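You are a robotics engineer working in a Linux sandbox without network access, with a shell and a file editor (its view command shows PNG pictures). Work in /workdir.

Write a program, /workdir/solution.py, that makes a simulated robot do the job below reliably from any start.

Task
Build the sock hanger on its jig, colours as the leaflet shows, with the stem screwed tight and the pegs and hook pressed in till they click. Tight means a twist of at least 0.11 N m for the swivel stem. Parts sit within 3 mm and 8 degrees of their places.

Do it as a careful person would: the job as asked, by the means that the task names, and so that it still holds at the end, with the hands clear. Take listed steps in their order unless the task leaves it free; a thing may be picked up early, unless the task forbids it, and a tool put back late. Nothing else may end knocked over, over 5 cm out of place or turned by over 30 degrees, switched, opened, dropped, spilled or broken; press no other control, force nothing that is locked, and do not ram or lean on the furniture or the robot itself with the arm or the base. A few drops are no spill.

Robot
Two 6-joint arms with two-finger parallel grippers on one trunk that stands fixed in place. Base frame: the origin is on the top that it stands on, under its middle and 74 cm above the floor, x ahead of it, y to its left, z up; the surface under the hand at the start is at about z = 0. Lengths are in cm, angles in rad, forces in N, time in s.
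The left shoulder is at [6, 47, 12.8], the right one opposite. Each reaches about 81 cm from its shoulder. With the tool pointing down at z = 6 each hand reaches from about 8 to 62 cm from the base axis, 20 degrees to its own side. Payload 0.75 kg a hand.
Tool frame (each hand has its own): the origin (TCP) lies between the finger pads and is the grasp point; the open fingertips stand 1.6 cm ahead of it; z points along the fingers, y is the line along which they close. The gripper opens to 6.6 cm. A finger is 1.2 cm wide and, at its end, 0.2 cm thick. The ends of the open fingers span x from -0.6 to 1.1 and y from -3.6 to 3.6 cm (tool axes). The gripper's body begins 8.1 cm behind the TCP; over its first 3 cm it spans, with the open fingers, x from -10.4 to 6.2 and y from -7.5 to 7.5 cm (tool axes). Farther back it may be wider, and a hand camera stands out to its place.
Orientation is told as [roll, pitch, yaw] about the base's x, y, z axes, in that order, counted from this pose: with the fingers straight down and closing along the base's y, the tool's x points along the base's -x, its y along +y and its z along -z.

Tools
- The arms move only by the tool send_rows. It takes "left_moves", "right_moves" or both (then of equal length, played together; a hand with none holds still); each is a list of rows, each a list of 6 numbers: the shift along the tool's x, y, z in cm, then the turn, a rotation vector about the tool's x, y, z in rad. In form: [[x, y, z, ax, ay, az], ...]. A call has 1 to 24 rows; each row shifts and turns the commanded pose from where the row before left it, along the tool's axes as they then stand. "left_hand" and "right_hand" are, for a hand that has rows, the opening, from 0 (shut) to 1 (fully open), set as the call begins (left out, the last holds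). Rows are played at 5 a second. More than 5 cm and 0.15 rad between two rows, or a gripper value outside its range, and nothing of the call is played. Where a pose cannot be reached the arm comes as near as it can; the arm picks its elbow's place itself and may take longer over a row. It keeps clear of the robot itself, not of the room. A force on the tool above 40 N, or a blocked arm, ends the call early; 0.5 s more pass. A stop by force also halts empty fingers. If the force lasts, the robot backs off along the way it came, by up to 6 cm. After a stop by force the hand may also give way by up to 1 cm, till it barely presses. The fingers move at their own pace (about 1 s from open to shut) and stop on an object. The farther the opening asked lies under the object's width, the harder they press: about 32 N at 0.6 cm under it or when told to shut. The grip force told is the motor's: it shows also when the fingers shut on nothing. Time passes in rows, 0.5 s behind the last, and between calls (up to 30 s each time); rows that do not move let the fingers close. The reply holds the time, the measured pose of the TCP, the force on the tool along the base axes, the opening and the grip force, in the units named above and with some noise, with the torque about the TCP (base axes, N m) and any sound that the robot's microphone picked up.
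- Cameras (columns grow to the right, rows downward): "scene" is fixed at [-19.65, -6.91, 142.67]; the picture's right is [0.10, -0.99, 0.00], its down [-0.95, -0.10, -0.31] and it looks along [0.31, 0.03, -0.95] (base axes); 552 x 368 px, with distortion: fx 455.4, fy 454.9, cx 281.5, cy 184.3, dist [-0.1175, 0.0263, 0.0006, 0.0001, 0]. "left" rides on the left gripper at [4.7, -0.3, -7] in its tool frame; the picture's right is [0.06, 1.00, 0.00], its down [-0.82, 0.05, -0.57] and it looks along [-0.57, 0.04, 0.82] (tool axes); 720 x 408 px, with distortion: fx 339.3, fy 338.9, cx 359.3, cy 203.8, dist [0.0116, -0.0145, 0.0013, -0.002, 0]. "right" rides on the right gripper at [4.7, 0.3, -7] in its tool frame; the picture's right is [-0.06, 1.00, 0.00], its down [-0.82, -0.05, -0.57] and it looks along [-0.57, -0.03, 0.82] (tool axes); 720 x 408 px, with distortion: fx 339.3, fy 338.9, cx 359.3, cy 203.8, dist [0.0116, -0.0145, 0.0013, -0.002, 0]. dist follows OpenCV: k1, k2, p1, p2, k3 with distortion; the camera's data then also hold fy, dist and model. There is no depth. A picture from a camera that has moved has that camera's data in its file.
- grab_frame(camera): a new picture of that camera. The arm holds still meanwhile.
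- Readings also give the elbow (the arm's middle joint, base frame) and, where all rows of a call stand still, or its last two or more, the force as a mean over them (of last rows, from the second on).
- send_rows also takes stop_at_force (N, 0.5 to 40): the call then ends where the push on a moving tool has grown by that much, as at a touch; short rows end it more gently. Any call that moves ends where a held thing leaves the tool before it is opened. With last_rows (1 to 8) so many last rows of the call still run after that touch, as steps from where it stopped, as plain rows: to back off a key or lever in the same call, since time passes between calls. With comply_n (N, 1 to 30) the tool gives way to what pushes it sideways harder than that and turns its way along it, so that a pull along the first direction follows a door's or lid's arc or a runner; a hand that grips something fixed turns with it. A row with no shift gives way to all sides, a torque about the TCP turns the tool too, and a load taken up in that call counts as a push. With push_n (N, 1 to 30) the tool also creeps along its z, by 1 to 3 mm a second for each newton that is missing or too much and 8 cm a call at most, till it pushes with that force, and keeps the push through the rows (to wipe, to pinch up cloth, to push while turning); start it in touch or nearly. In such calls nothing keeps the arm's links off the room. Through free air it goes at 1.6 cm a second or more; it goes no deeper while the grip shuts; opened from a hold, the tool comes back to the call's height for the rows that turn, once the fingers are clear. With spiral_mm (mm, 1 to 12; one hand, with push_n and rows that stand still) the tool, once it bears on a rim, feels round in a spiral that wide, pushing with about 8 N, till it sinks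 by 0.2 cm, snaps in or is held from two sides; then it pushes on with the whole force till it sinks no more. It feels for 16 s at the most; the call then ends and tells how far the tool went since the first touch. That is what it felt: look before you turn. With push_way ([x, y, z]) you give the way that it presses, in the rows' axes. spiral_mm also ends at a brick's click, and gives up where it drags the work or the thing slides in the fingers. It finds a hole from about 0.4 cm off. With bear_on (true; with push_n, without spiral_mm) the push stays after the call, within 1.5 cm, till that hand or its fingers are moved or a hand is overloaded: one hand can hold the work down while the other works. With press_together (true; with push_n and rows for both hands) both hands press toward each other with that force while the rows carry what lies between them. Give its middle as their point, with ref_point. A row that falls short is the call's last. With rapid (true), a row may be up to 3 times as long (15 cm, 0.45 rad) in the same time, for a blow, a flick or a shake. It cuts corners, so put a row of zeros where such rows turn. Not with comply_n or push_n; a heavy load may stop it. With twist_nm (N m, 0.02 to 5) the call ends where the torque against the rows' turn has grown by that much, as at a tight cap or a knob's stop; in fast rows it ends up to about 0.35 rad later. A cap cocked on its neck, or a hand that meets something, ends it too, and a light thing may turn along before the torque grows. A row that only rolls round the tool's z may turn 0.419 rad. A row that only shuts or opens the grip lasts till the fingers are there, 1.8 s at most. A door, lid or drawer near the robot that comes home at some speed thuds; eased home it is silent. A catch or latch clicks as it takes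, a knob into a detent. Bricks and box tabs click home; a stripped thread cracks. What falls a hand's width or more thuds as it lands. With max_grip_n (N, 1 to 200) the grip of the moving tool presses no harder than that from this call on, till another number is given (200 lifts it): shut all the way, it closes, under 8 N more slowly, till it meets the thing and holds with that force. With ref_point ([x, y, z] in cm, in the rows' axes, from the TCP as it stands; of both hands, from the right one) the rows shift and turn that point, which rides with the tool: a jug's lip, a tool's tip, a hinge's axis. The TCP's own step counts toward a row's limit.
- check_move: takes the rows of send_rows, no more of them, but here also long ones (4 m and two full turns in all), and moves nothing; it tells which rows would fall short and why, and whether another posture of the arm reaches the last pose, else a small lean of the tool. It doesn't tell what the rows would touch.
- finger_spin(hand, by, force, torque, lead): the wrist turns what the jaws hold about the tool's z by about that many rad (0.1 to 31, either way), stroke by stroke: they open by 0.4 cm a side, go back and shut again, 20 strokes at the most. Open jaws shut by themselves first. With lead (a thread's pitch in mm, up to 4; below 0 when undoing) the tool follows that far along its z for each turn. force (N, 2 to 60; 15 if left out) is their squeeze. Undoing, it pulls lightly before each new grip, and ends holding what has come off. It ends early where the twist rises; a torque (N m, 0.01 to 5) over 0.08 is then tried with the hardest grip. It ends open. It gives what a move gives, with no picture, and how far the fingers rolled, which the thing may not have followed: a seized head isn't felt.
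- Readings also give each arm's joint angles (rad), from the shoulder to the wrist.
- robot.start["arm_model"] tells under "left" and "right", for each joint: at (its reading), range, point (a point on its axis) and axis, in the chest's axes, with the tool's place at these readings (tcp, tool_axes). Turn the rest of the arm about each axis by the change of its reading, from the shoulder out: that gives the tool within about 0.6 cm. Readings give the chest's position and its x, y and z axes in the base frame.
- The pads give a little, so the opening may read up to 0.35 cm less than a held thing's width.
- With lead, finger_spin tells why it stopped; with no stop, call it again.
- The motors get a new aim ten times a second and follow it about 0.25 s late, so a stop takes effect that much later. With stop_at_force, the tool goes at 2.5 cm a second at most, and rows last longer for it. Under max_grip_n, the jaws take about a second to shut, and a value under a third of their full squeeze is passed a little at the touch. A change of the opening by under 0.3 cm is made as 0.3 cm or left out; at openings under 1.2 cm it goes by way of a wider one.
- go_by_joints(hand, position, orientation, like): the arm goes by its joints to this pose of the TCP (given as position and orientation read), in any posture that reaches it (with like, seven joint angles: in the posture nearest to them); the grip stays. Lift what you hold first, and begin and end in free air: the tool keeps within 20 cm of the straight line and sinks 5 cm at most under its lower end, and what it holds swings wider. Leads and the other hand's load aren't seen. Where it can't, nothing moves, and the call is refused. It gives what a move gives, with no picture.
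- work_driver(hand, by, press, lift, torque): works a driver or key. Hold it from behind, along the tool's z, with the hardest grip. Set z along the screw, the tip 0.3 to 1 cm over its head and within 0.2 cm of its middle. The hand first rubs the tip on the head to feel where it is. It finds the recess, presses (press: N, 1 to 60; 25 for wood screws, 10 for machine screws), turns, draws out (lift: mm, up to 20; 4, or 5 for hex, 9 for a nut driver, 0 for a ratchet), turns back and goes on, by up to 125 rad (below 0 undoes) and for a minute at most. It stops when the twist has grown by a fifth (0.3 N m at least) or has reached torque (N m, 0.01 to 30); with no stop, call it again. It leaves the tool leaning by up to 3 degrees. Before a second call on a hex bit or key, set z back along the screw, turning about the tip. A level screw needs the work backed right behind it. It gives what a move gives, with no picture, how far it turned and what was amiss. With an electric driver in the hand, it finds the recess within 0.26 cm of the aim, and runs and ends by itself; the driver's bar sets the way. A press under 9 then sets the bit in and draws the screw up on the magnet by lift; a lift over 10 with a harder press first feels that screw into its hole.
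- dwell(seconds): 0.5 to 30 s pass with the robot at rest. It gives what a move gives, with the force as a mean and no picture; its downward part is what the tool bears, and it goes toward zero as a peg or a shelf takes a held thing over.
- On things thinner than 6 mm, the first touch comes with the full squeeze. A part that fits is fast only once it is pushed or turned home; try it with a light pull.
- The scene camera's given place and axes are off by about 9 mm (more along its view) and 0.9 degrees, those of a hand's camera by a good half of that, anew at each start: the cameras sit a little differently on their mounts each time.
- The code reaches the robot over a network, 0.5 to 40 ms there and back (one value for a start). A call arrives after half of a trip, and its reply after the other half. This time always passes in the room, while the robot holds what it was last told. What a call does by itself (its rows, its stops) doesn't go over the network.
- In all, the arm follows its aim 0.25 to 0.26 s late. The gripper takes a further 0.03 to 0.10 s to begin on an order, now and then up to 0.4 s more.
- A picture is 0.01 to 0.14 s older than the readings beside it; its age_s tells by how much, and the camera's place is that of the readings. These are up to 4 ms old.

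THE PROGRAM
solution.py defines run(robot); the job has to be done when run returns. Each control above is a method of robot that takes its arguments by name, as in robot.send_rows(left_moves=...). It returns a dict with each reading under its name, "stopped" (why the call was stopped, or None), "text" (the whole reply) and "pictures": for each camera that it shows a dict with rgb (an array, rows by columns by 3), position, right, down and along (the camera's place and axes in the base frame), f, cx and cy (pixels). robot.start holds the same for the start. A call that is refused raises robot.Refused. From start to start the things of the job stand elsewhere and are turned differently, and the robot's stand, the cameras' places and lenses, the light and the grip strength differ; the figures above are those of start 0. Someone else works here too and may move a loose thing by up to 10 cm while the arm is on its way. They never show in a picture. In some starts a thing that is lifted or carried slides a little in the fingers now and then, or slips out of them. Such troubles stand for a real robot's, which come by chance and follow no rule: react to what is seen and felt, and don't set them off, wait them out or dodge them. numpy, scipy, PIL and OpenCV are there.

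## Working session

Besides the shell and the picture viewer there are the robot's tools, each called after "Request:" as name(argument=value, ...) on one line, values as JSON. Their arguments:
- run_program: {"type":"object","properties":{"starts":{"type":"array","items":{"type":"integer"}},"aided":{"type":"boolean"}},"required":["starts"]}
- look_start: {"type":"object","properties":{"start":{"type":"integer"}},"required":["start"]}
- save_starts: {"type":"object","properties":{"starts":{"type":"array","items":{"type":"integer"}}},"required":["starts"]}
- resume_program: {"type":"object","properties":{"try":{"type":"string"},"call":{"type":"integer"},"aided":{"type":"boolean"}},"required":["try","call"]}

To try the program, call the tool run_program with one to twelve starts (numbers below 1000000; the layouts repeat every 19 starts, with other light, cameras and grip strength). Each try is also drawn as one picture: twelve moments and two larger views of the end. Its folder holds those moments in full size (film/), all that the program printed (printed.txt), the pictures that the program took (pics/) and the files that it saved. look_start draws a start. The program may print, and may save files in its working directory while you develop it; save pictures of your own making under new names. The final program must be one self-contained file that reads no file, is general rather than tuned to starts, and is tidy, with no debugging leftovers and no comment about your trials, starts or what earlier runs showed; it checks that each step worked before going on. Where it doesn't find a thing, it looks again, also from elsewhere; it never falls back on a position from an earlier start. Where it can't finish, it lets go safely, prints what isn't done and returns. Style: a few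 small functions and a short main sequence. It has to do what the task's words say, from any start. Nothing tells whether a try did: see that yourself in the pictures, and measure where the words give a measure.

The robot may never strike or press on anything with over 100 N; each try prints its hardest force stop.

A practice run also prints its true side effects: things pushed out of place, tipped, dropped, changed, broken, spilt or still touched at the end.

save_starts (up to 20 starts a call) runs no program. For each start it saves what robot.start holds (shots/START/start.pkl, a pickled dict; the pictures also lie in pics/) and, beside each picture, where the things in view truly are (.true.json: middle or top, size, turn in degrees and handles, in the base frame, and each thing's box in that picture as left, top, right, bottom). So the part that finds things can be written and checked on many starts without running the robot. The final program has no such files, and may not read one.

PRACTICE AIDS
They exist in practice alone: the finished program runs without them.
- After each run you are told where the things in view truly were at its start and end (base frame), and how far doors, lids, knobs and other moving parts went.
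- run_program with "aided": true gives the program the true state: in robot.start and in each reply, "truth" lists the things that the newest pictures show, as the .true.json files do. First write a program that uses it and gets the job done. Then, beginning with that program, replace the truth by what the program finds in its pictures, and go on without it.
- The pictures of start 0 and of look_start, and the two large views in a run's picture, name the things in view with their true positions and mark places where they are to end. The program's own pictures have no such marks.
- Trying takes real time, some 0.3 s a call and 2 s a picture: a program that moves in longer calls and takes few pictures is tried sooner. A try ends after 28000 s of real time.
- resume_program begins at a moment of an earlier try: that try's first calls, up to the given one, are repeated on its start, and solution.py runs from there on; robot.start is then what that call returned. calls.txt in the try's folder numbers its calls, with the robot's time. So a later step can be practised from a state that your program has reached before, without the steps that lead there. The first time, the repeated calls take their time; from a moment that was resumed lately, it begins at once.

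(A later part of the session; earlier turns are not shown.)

Request:
run_program(starts=[0], aided=true)

```text
start 0: the program ran to its end; ended at 27 s after 31 calls; force stops 0; side effects: none; picture: runs/003_start0/film.png
truly, at the start (base frame, cm): hanging peg middle [43.4, 34.9, 0.8], turned -92.0 degrees; hanging peg middle [13.0, -24.4, 0.8], turned -22.0 degrees; hanging peg middle [12.9, 23.8, 0.8], turned -103.0 degrees; hanging peg middle [21.0, -35.3, 0.8], turned 23.0 degrees; hanging peg middle [31.4, -16.2, 0.9], turned -49.0 degrees; hanging peg middle [39.8, 18.0, 0.8], turned 131.0 degrees; hanging peg middle [42.5, -25.7, 0.8], turned 87.0 degrees; hanging peg middle [43.9, 30.4, 0.8], turned -122.0 degrees; hanging peg middle [26.2, 35.1, 0.8], turned -19.0 degrees; hanging peg middle [38.6, -16.4, 0.8], turned -126.0 degrees; hanging peg middle [36.3, 16.3, 0.9], turned -56.0 degrees; hanging peg middle [14.0, -12.8, 0.8], turned -29.0 degrees; swivel stem middle [38.7, 28.0, 10.5], turned -88.0 degrees; swivel hook middle [37.8, -27.0, 12.1], turned -90.0 degrees; hanger ring middle [31.0, 0.0, 8.9], turned -90.0 degrees; peg stand middle [29.5, -27.0, 4.3], turned -90.0 degrees
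truly, at the end (base frame, cm): hanging peg middle [43.4, 34.9, 0.8], turned -92.0 degrees; hanging peg middle [13.0, -24.4, 0.8], turned -22.0 degrees; hanging peg middle [12.9, 23.8, 0.8], turned -103.0 degrees; hanging peg middle [21.0, -35.3, 0.8], turned 23.0 degrees; hanging peg middle [31.4, -16.2, 0.9], turned -49.0 degrees; hanging peg middle [39.8, 18.0, 0.8], turned 131.0 degrees; hanging peg middle [42.5, -25.7, 0.8], turned 87.0 degrees; hanging peg middle [43.9, 30.4, 0.8], turned -122.0 degrees; hanging peg middle [26.2, 35.1, 0.8], turned -19.0 degrees; hanging peg middle [38.6, -16.4, 0.8], turned -126.0 degrees; hanging peg middle [36.3, 16.3, 0.9], turned -56.0 degrees; hanging peg middle [14.0, -12.8, 0.8], turned -29.0 degrees; swivel stem middle [38.7, 28.0, 10.5], turned -88.0 degrees; swivel hook middle [37.8, -27.0, 12.1], turned -90.0 degrees; peg stand middle [30.4, 27.7, 4.3], turned -88.0 degrees; peg stand middle [29.5, -27.0, 4.3], turned -90.0 degrees
ht_elbow: [0.51, -50.5, 42.69]
right joints allow a turn about the tool's z of: [2.443, -3.491]
chest position: [-0.0, -0.0, 12.79]
chest axes: [[1.0, 0.0, 0.0], [0.0, 1.0, 0.0], [0.0, 0.0, 1.0]]
left cmd [30.  0. 25.] [0. 0. 0.] got [29.53, 2.14, 25.7] [0.011, 0.005, 0.0] None []
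time_s: 3.4
left_position: [29.53, 2.14, 25.7]
left_orientation: [0.011, 0.005, 0.0]
left_wrist_force: [-1.5, 3.4, -0.8]
left_ft_torque: [-0.09, 0.03, -0.09]
left_width: 6.61
left_grasp_force: 0.0
left_joint angles: [1.087, 0.771, 0.0, 0.257, 0.0, 2.126, 1.087]
left_elbow: [17.7, 24.71, 30.2]
left hand out of reach, approached as far as the arm can: row 3 (row 3: joint 5 at its end (1 is at the shoulder); short by 2.3 cm and 0.0 rad)
right_position: [24.92, -34.83, 29.95]
right_orientation: [0.007, -0.003, 0.0]
right_wrist_force: [2.4, 1.9, 2.1]
right_ft_torque: [-0.01, 0.01, -0.06]
right_width: 6.61
right_grasp_force: 0.0
right_joint angles: [0.569, -0.417, 0.0, 1.744, 0.005, 1.81, 0.569]
right_elbow: [0.3, -50.58, 42.6]
left joints allow a turn about the tool's z of: [4.014, -1.92]
chest position: [-0.0, -0.0, 12.79]
chest axes: [[1.0, 0.0, 0.0], [0.0, 1.0, 0.0], [0.0, 0.0, 1.0]]
taken
left cmd [38.  0. 22.] [ 0.  -0.3  0. ] got [37.2, 1.9, 21.79] [0.014, -0.281, -0.005] None []
left cmd [42. -8. 22.] [ 0.  -0.5  0. ] got [38.26, 0.45, 22.33] [0.015, -0.332, 0.0] None []
left cmd [42.  8. 22.] [ 0.  -0.5  0. ] got [38.16, 16.03, 22.4] [0.007, -0.337, 0.002] None []
left cmd [27.  0. 20.] [0.   0.55 0.  ] got [23.18, 8.56, 23.15] [0.0, 0.693, 0.0] None []
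left cmd [27.  0. 14.] [0.   0.55 0.  ] got [22.23, 8.34, 16.94] [0.014, 0.707, 0.019] None []
left cmd [27.  0. 20.] [0. 0. 0.] got [22.97, 8.47, 22.29] [0.021, 0.168, 0.004] None []
left cmd [13.  23.8 20. ] [0. 0. 0.] got [9.26, 32.1, 25.43] [-0.01, 0.143, -0.002] None []
left cmd [13.  23.8  8. ] [0. 0. 0.] got [7.36, 32.06, 13.67] [-0.012, 0.143, -0.002] None []
left cmd [13.  23.8  4. ] [0. 0. 0.] got [6.82, 32.02, 9.78] [-0.014, 0.143, -0.004] None []
left cmd [13.  23.8 20. ] [0. 0. 0.] got [8.89, 32.49, 24.89] [0.002, 0.15, 0.002] None []
left cmd [38.7 28.  20. ] [0. 0. 0.] got [34.07, 36.49, 21.1] [-0.009, 0.167, 0.002] None []
left cmd [38.7 28.  16. ] [0. 0. 0.] got [34.16, 36.45, 17.78] [-0.014, 0.15, 0.005] None []
right cmd [ 37.8 -27.   24. ] [0. 0. 0.] got [37.54, -27.39, 24.08] [0.002, 0.006, -0.003] None []
right cmd [ 37.8 -27.   22. ] [0.  0.  1.5] got [37.91, -27.11, 22.33] [-0.002, -0.009, 1.49] None []
```

```bash
cd /workdir; ls -R runs/003_start0; head -30 runs/003_start0/printed.txt; cat runs/003_start0/calls.txt | cut -c1-200; python3 - <<'E'
import cv2,glob,numpy as np
fs=sorted(glob.glob('runs/003_start0/pics/*.png'))
ims=[cv2.resize(cv2.imread(f),(720,408)) for f in fs if '000_' not in f]
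while len(ims)%2: ims.append(ims[0]*0)
cv2.imwrite('tmp/a.png',np.vstack([np.hstack(ims[i:i+2]) for i in range(0,8,2)]))
cv2.imwrite('tmp/b.png',np.vstack([np.hstack(ims[i:i+2]) for i in range(8,len(ims),2)]))
E
```

```text
runs/003_start0:
calls.txt
film
film.png
log.pkl
pics
printed.txt
solution.py

runs/003_start0/film:
00_0s.png
01_5s.png
02_5s.png
03_11s.png
04_16s.png
05_16s.png
06_21s.png
07_21s.png
08_27s.png
09_27s.png
10_27s.png
11_27s.png

runs/003_start0/pics:
000_left.json
000_left.png
000_right.json
000_right.png
000_scene.json
000_scene.png
003_left.json
003_left.png
005_left.json
005_left.png
008_left.json
008_left.png
010_left.json
010_left.png
012_left.json
012_left.png
015_left.json
015_left.png
017_left.json
017_left.png
019_left.json
019_left.png
022_left.json
022_left.png
024_left.json
024_left.png
028_left.json
028_left.png
030_left.json
030_left.png
032_right.json
032_right.png
035_right.json
035_right.png
036_scene.json
036_scene.png
right cmd [ 25. -35.  30.] [0. 0. 0.] got [25.01, -34.75, 30.0] [0.005, -0.002, -0.003] None []
time_s: 2.2
left_position: [27.8, 7.73, 28.19]
left_orientation: [0.017, 0.012, -0.007]
left_wrist_force: [0.3, 0.3, 0.1]
left_ft_torque: [-0.08, 0.0, -0.03]
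left_width: 6.61
left_grasp_force: 0.0
left_joint angles: [1.063, 0.394, 0.0, 0.838, 0.003, 1.93, 1.058]
left_elbow: [14.29, 32.08, 38.21]
right_position: [25.01, -34.75, 30.0]
right_orientation: [0.005, -0.002, -0.003]
right_wrist_force: [1.8, 1.7, 2.8]
right_ft_torque: [0.02, -0.1, -0.07]
right_width: 6.61
right_grasp_force: 0.1
right_joint angles: [0.569, -0.412, 0.0, 1.737, 0.005, 1.813, 0.572]
right_elbow: [0.51, -50.5, 42.69]
right joints allow a turn about the tool's z of: [2.443, -3.491]
chest position: [-0.0, -0.0, 12.79]
chest axes: [[1.0, 0.0, 0.0], [0.0, 1.0, 0.0], [0.0, 0.0, 1.0]]
left cmd [30.  0. 25.] [0. 0. 0.] got [29.53, 2.14, 25.7] [0.011, 0.005, 0.0] None []
time_s: 3.4
left_position: [29.53, 2.14, 25.7]
left_orientation: [0.011, 0.005, 0.0]
left_wrist_force: [-1.5, 3.4, -0.8]
left_ft_torque: [-0.09, 0.03, -0.09]
left_width: 6.61
left_grasp_force: 0.0
left_joint angles: [1.087, 0.771, 0.0, 0.257, 0.0, 2.126, 1.087]
1 2.2 s send_rows
2 3.4 s send_rows
3 3.4 s grab_frame
4 4.6 s send_rows
5 4.6 s grab_frame
6 5.4 s send_rows
7 5.4 s grab_frame
8 7.3 s send_rows
9 7.3 s grab_frame
10 9.4 s send_rows
11 9.5 s grab_frame
12 10.6 s send_rows
13 10.6 s grab_frame
14 12.1 s send_rows
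15 12.1 s grab_frame
16 14.6 s send_rows
17 14.7 s grab_frame
18 16.2 s send_rows
19 16.2 s grab_frame
20 17.1 s send_rows
21 17.2 s grab_frame
22 18.9 s send_rows
23 21.2 s send_rows
24 21.3 s grab_frame
25 22.2 s send_rows
26 22.2 s grab_frame
27 24.0 s send_rows
28 24.0 s grab_frame
29 26.7 s send_rows
30 26.8 s grab_frame
31 26.8 s grab_frame
```

View /workdir/tmp/a.png

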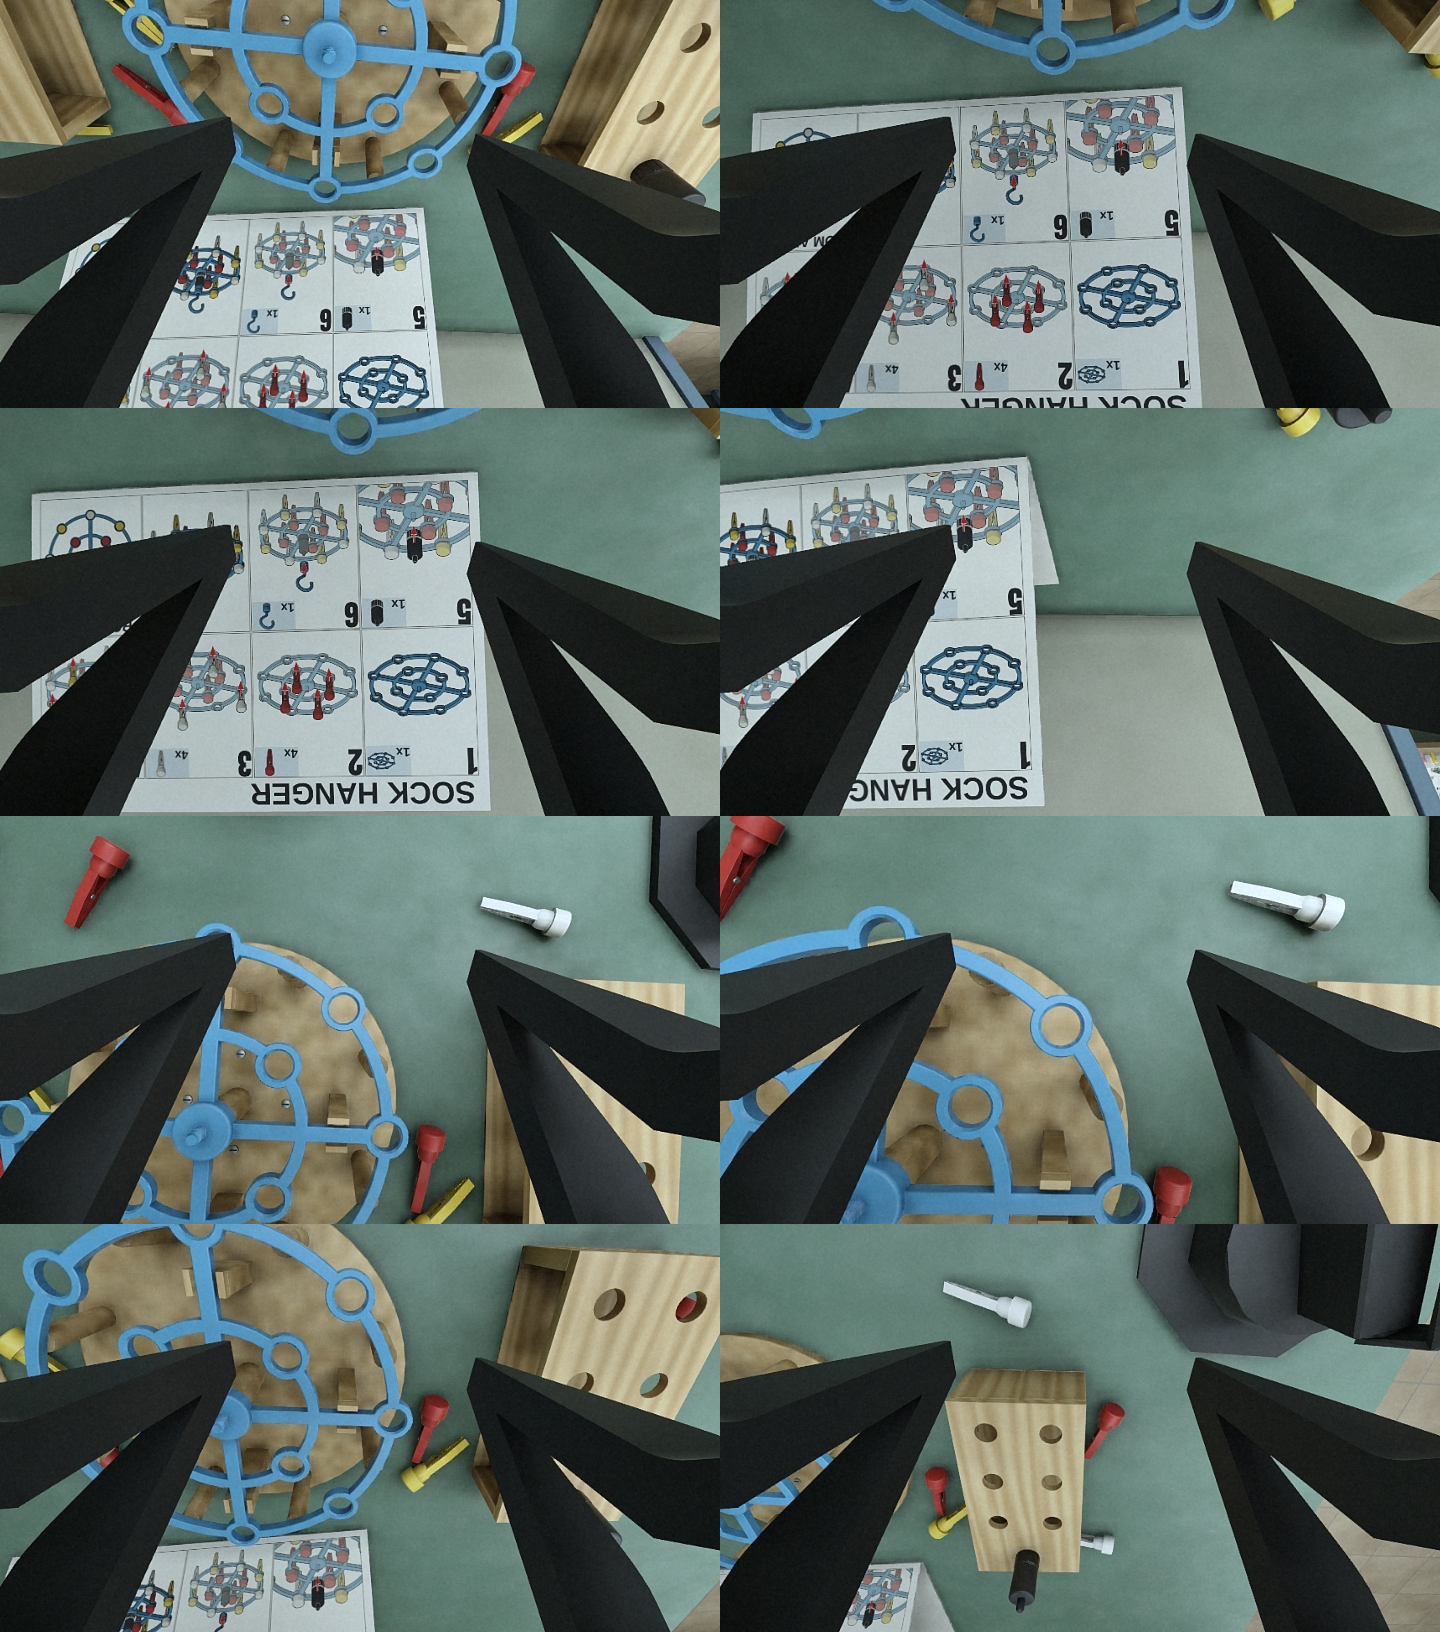

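View /workdir/tmp/b.png

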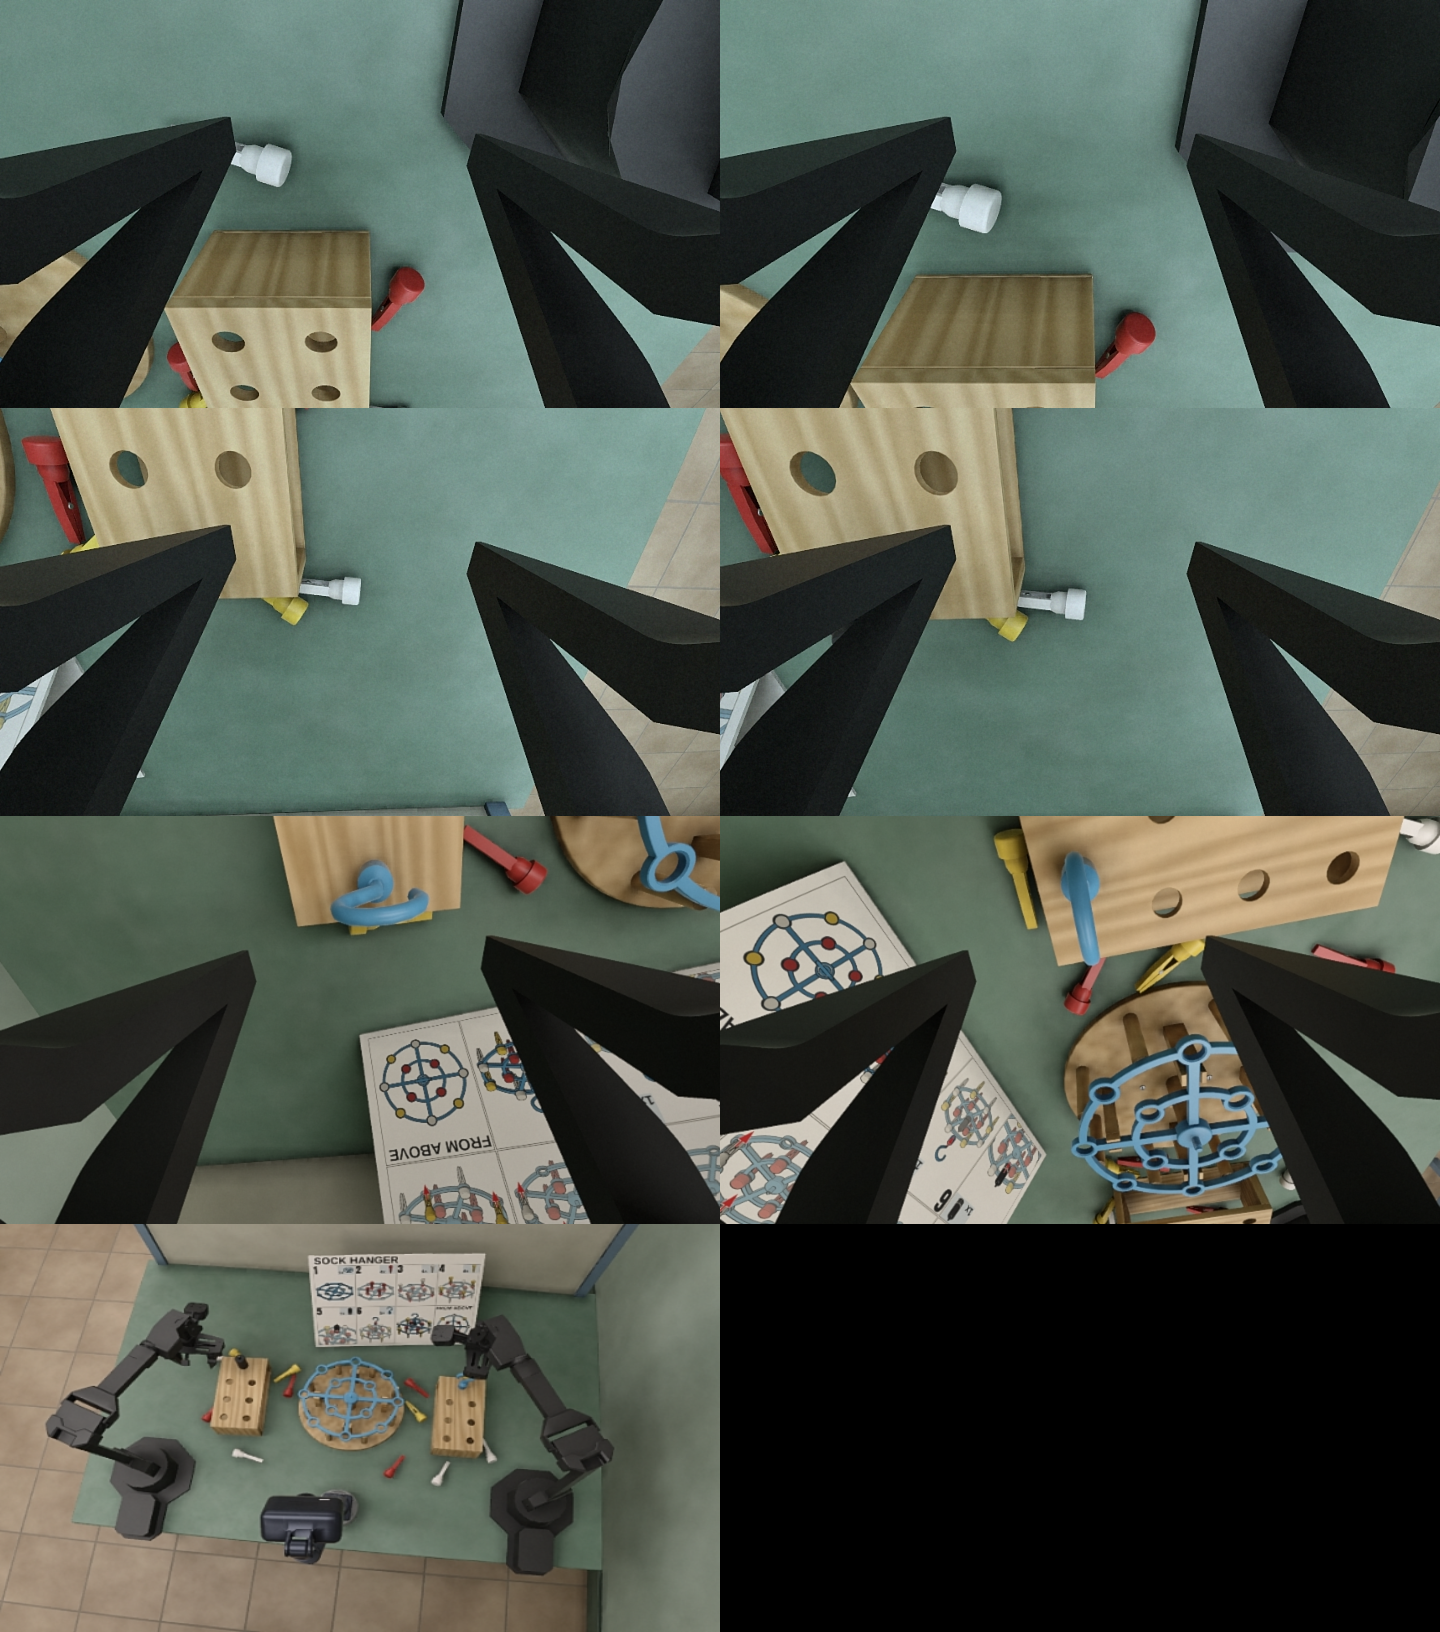

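View /workdir/runs/003_start0/film.png

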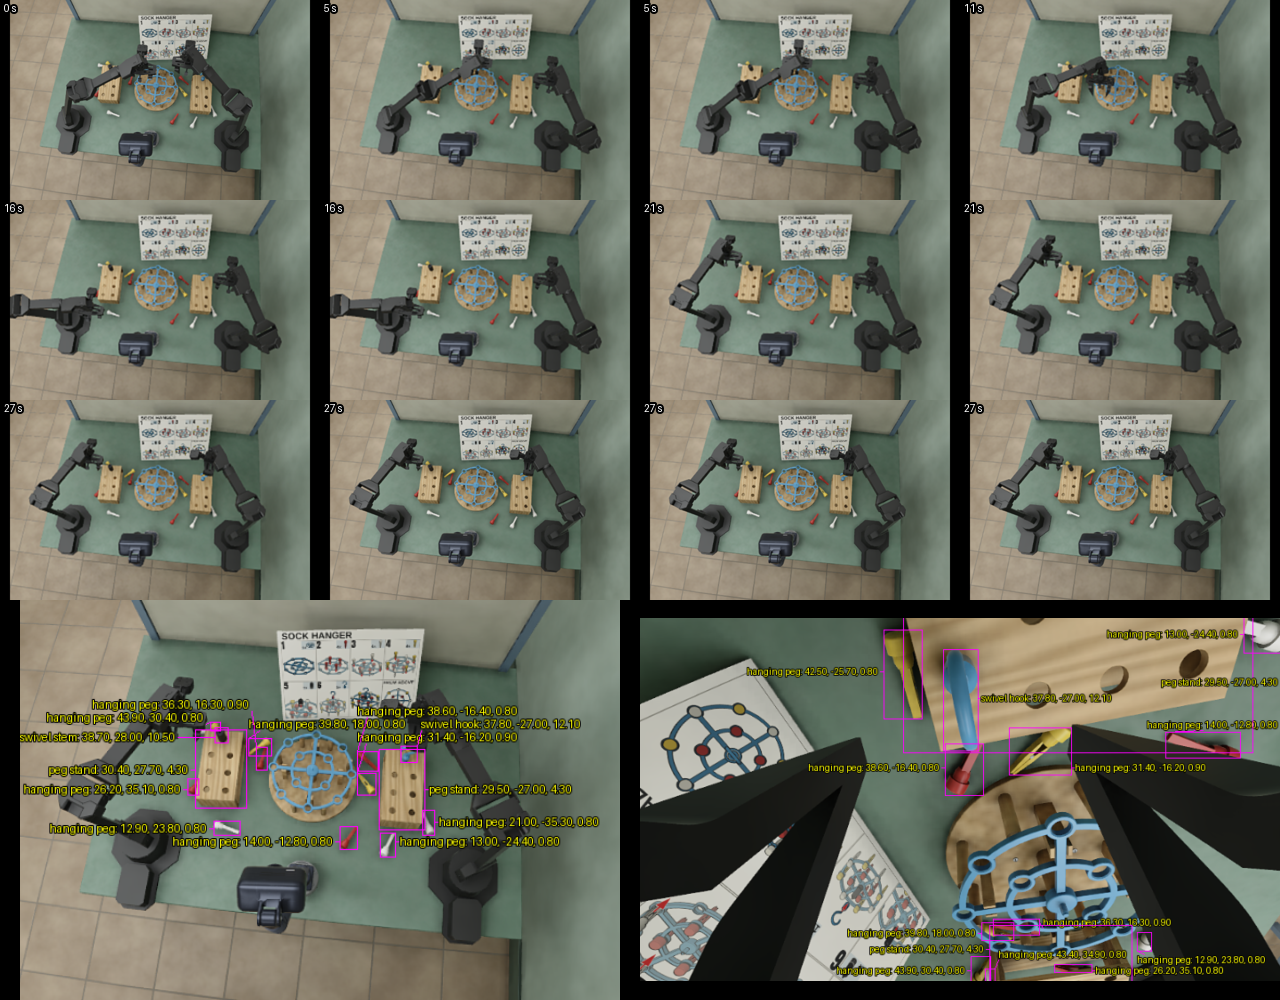

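```bash
cd /workdir; python3 - <<'E'
import cv2,glob,numpy as np
def crop(f,x0,y0,x1,y1,s,flip=False):
    im=cv2.imread('runs/003_start0/pics/'+f)[y0:y1,x0:x1]
    im=cv2.resize(im,None,fx=s,fy=s,interpolation=cv2.INTER_CUBIC)
    return im[::-1,::-1] if flip else im
a=crop('008_left.png',130,60,490,400,3,True)
b=crop('012_left.png',40,10,160,120,4); c=crop('015_left.png',500,40,640,150,4)
d=crop('019_left.png',265,310,345,408,4); e=crop('028_left.png',10,10,130,150,3)
can=np.zeros((1020,1080+1050,3),np.uint8); can[:,:1080]=a
can[:440,1080:1560]=b; can[:440,1560:2120]=c; can[440:440+392,1080:1400]=d; can[440:860,1400:1760]=e
cv2.imwrite('tmp/a.png',can)
E
```

```text
(no output)
```

View /workdir/tmp/a.png

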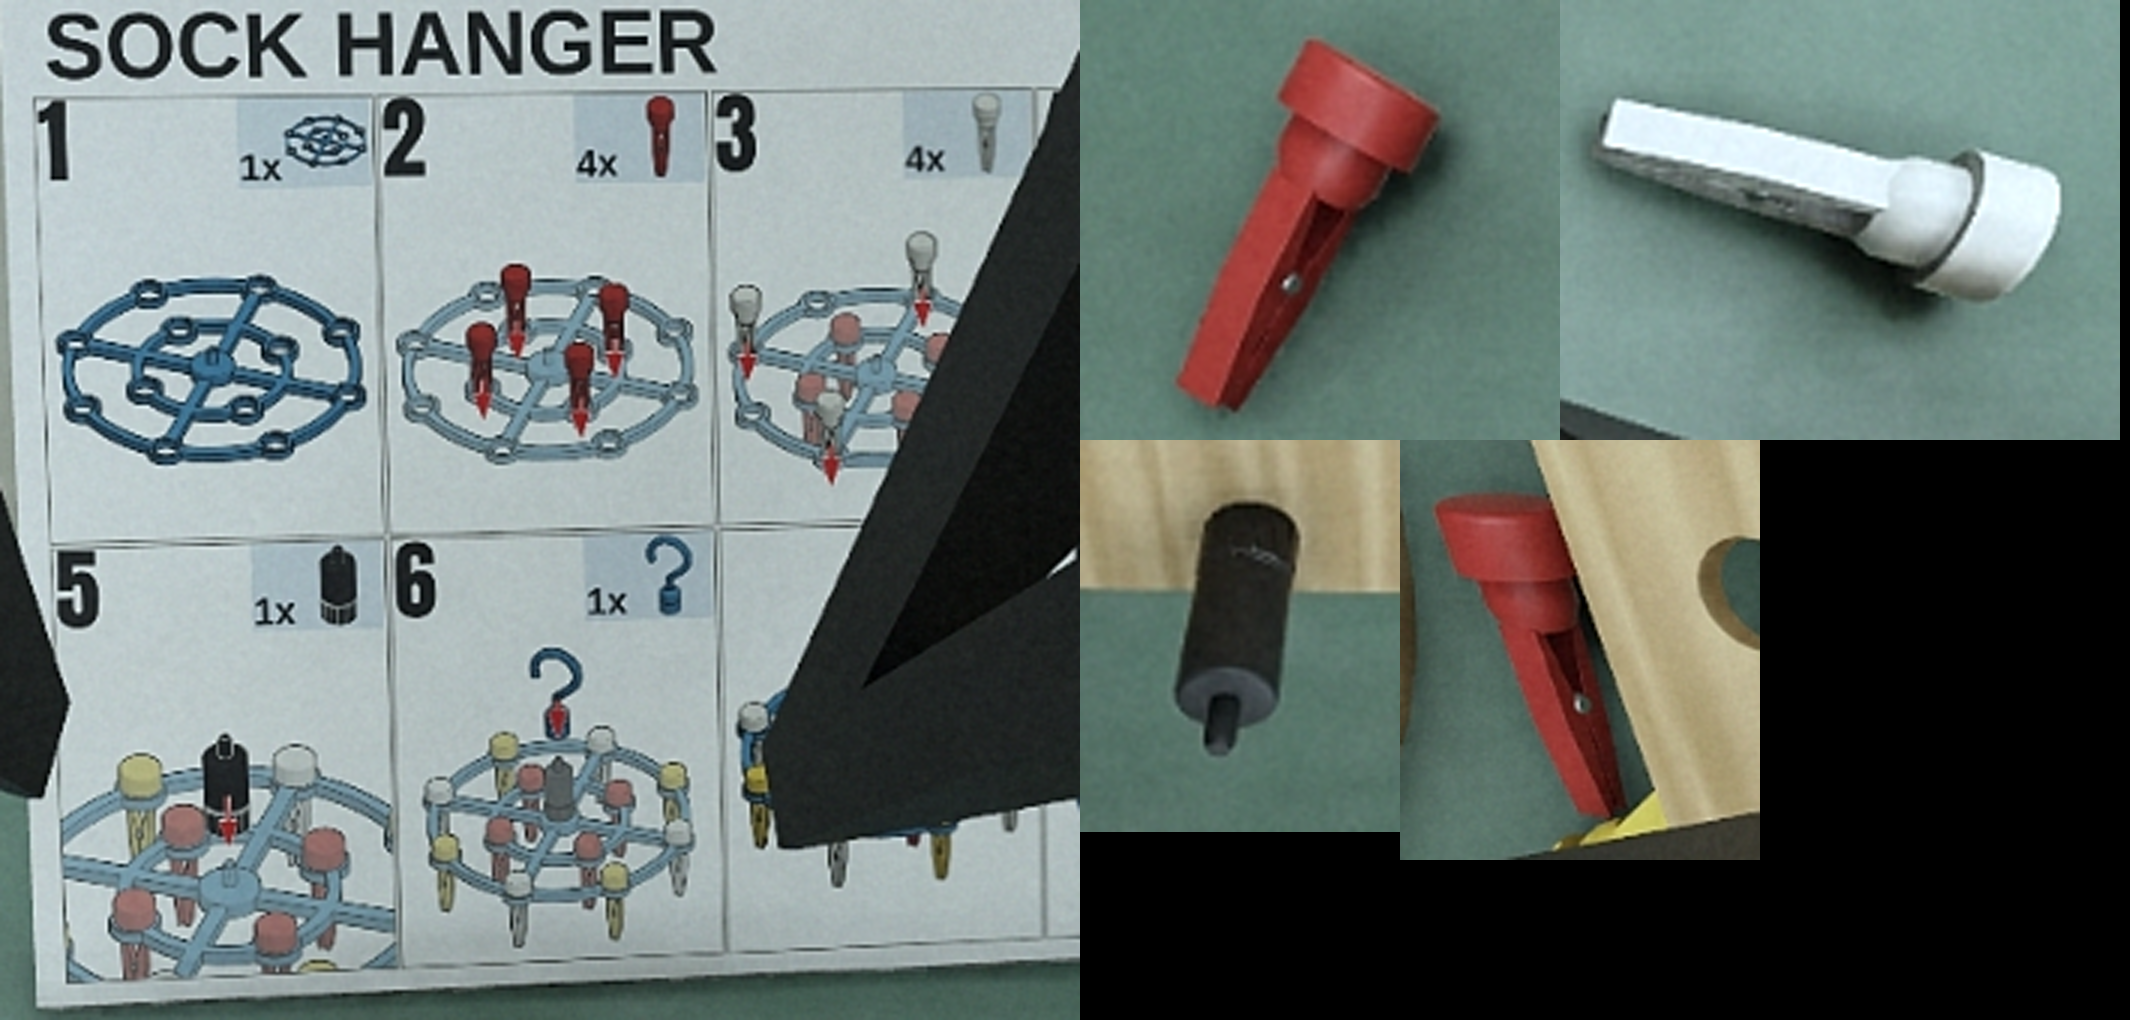

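```bash
cd /workdir; cat > dev/kin.py <<'E'
import numpy as np, pickle, cv2, time
from scipy.spatial.transform import Rotation as Rot
R0=np.diag([-1.,1,-1])
def rot_of(rpy): return Rot.from_euler('xyz',rpy).as_matrix()@R0
def rpy_of(R): return Rot.from_matrix(R@R0.T).as_euler('xyz')
def rx(a): c,s=np.cos(a),np.sin(a); return np.array([[1,0,0],[0,c,-s],[0,s,c]])
def ry(a): c,s=np.cos(a),np.sin(a); return np.array([[c,0,s],[0,1,0],[-s,0,c]])
def rz(a): c,s=np.cos(a),np.sin(a); return np.array([[c,-s,0],[s,c,0],[0,0,1]])
SG={'left':-1,'right':1}
TOOL=ry(np.pi/2)
LO=np.array([-3.054,-1.815,0.035,-3.054,-1.83,-3.054]);HI=np.array([3.054,1.2217,3.106,3.054,2.199,3.054])
def shoulder(side): return np.array([6,-47.*SG[side],12.8])
def q6(r,side): return np.delete(np.array(r[side+'_joint angles']),2)
def fk(side,q,frames=False):
    s=SG[side]
    A=rz(s*q[0]);B=A@ry(q[1]);e=shoulder(side)+B@[6,0,30]
    C=B@ry(q[2]-np.pi/2);w=e+C@[30,0,0]
    D=C@rx(s*q[3]);E=D@ry(q[4]);F=E@rx(s*q[5])
    p=w+F@[20,0,0]
    if frames: return p,F@TOOL,[shoulder(side),shoulder(side),e,w,w,w],[A[:,2]*s,A[:,1],A[:,1],C[:,0]*s,D[:,1],E[:,0]*s]
    return p,F@TOOL
def ik(side,p,R):
    s=SG[side];w=np.array(p)-20*R[:,2]-shoulder(side)
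    h=np.arctan2(w[1],w[0]);r=np.hypot(w[0],w[1]);d=np.hypot(r,w[2]);a=np.hypot(6,30)
    if d>a+30: return None
    q1=np.pi/2-np.arctan2(w[2],r)-np.arccos((a*a+d*d-900)/(2*a*d))-np.arctan(.2)
    q2=np.pi-np.arccos((a*a+900-d*d)/(2*a*30))+np.arctan(.2)
    M=(rz(h)@ry(q1+q2-np.pi/2)).T@R@TOOL.T
    q4=np.arccos(np.clip(M[0,0],-1,1));q3=np.arctan2(M[1,0],-M[2,0]);q5=np.arctan2(M[0,1],M[0,2])
    return np.array([s*h,q1,q2,s*q3,q4,s*q5])
def ok(q,m=0.03): return q is not None and np.all(q>LO+m) and np.all(q<HI-m)
def look_at(side,cam,target,up):
    """tool pose with the camera at cam looking at target; 'up' = wanted direction of picture's up"""
    a=np.array(target,float)-cam;a/=np.linalg.norm(a)
    d=-np.array(up,float);d-=a*(d@a);d/=np.linalg.norm(d)
    Rc=np.c_[np.cross(d,a),d,a];Rt=np.c_[[0,1,0],[-.8192,0,-.5736],[-.5736,0,.8192]]
    R=Rc@Rt.T
    return np.array(cam)-R@[4.7,0,-7],R
class Arm:
    def __init__(s,robot,side,log):
        s.robot=robot; s.side=side; s.log=log
        s.p=np.array(robot.start[side+'_position']); s.R=rot_of(robot.start[side+'_orientation'])
    def send(s,poses,hand=None,**kw):
        rows=[]
        for p,R in poses:
            rows.append([float(x) for x in [*(s.R.T@(p-s.p)),*Rot.from_matrix(s.R.T@R).as_rotvec()]]);s.p,s.R=np.array(p,float),R
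        if hand is not None: kw[s.side+'_hand']=hand
        for i in range(0,len(rows),24):
            r=s.robot.send_rows(**{s.side+'_moves':rows[i:i+24]},**kw)
        s.r=r
        s.log.append(dict(kind='move',side=s.side,p=s.p,R=s.R,r=r))
        extra=[l for l in r['text'].split('\n') if not any(l.startswith(k) for k in ('time_s','left_','right_','chest','left joints','right joints'))]
        print(len(s.log),s.side,'cmd',s.p.round(2),'err',(r[s.side+'_position']-s.p).round(2),(Rot.from_matrix(rot_of(r[s.side+'_orientation'])@s.R.T).as_rotvec()).round(3),'F',r[s.side+'_wrist_force'],'w',r[s.side+'_width'],r[s.side+'_grasp_force'],r['stopped'] or '',extra or '')
        return r
    def line(s,p,R=None,step=3,hold=0,**kw):
        R=s.R if R is None else R
        p=np.array(p,float);rv=Rot.from_matrix(s.R.T@R).as_rotvec()
        n=int(max(np.linalg.norm(p-s.p)/step,np.linalg.norm(rv)/0.14))+1
        return s.send([(s.p+(p-s.p)*i/n,s.R@Rot.from_rotvec(rv*i/n).as_matrix()) for i in range(1,n+1)]+[(p,R)]*hold,**kw)
    def go(s,p,R,hold=1,**kw):
        q0=ik(s.side,s.p,s.R);q1=ik(s.side,p,R)
        if not ok(q1): print('unreachable',p,q1); return None
        n=1
        while True:
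            P=[fk(s.side,q0+(q1-q0)*i/n) for i in range(n+1)]
            if all(np.linalg.norm(a[0]-b[0])<4 and Rot.from_matrix(a[1].T@b[1]).magnitude()<.14 for a,b in zip(P,P[1:])): break
            n+=1
        return s.send(P[1:]+P[-1:]*hold,**kw)
    def snap(s,tag='',cam=None):
        r=s.robot.grab_frame(camera=cam or s.side); s.log.append(dict(kind='pic',side=cam or s.side,p=s.p,R=s.R,r=r,tag=tag)); return r
E
cat > dev/x.sh <<'E'
#!/bin/sh
cat dev/kin.py $1 > solution.py
E
chmod +x dev/x.sh
python3 - <<'E'
import sys; sys.path.insert(0,'dev')
from kin import *
for r in pickle.load(open('runs/003_start0/log.pkl','rb'))[::3]:
  for side in SG:
    q=q6(r,side);p,R=fk(side,q)
    print((p-r[side+'_position']).round(2),Rot.from_matrix(R.T@rot_of(r[side+'_orientation'])).as_rotvec().round(3),(ik(side,p,R)-q).round(3))
E
cat > dev/e2.py <<'E'
def run(robot):
    log=[];L=Arm(robot,'left',log);Rr=Arm(robot,'right',log)
    rng=np.random.default_rng(1)
    ring=np.array([t['centre'] for t in robot.start['truth'] if t['name']=='hanger ring'][0])
    park={'left':[28,40,30],'right':[28,-40,30]}
    for A in (L,Rr): A.go(park[A.side],rot_of([0,0,0]))
    for A in (L,Rr):
        n=0
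        while n<22:
            cam=ring+[rng.uniform(-14,10),-SG[A.side]*rng.uniform(-6,18),rng.uniform(15,28)]
            yaw=rng.uniform(-np.pi,np.pi)
            up=np.array([np.cos(yaw),np.sin(yaw),0])
            p,R=look_at(A.side,cam,ring-up*rng.uniform(2,7),up)
            q=ik(A.side,p,R)
            if not ok(q,.08) or p[2]<18 or R[2,2]>-0.6 or q[4]<0.4: continue
            if (p+R@[-10.4,0,-9])[0]>ring[0]+24 or (p+R@[-10.4,0,-9])[2]<19: continue
            q0=ik(A.side,A.p,A.R)
            if min(fk(A.side,q0+(q-q0)*t)[0][2] for t in np.linspace(0,1,12))<18 or max(fk(A.side,q0+(q-q0)*t)[0][0] for t in np.linspace(0,1,12))>ring[0]+17: continue
            A.go(p,R,hold=2);A.snap('ring');n+=1
        A.line(A.p+[0,0,3])
        A.go(park[A.side],rot_of([0,0,0]))
    pickle.dump(log,open('log.pkl','wb'))
E
dev/x.sh dev/e2.py
```

```text
Traceback (most recent call last):
  File "<stdin>", line 5, in <module>
  File "/workdir/dev/kin.py", line 13, in q6
    def q6(r,side): return np.delete(np.array(r[side+'_joint angles']),2)
                                              ~^^^^^^^^^^^^^^^^^^^^^^
KeyError: 'left_joint angles'
```

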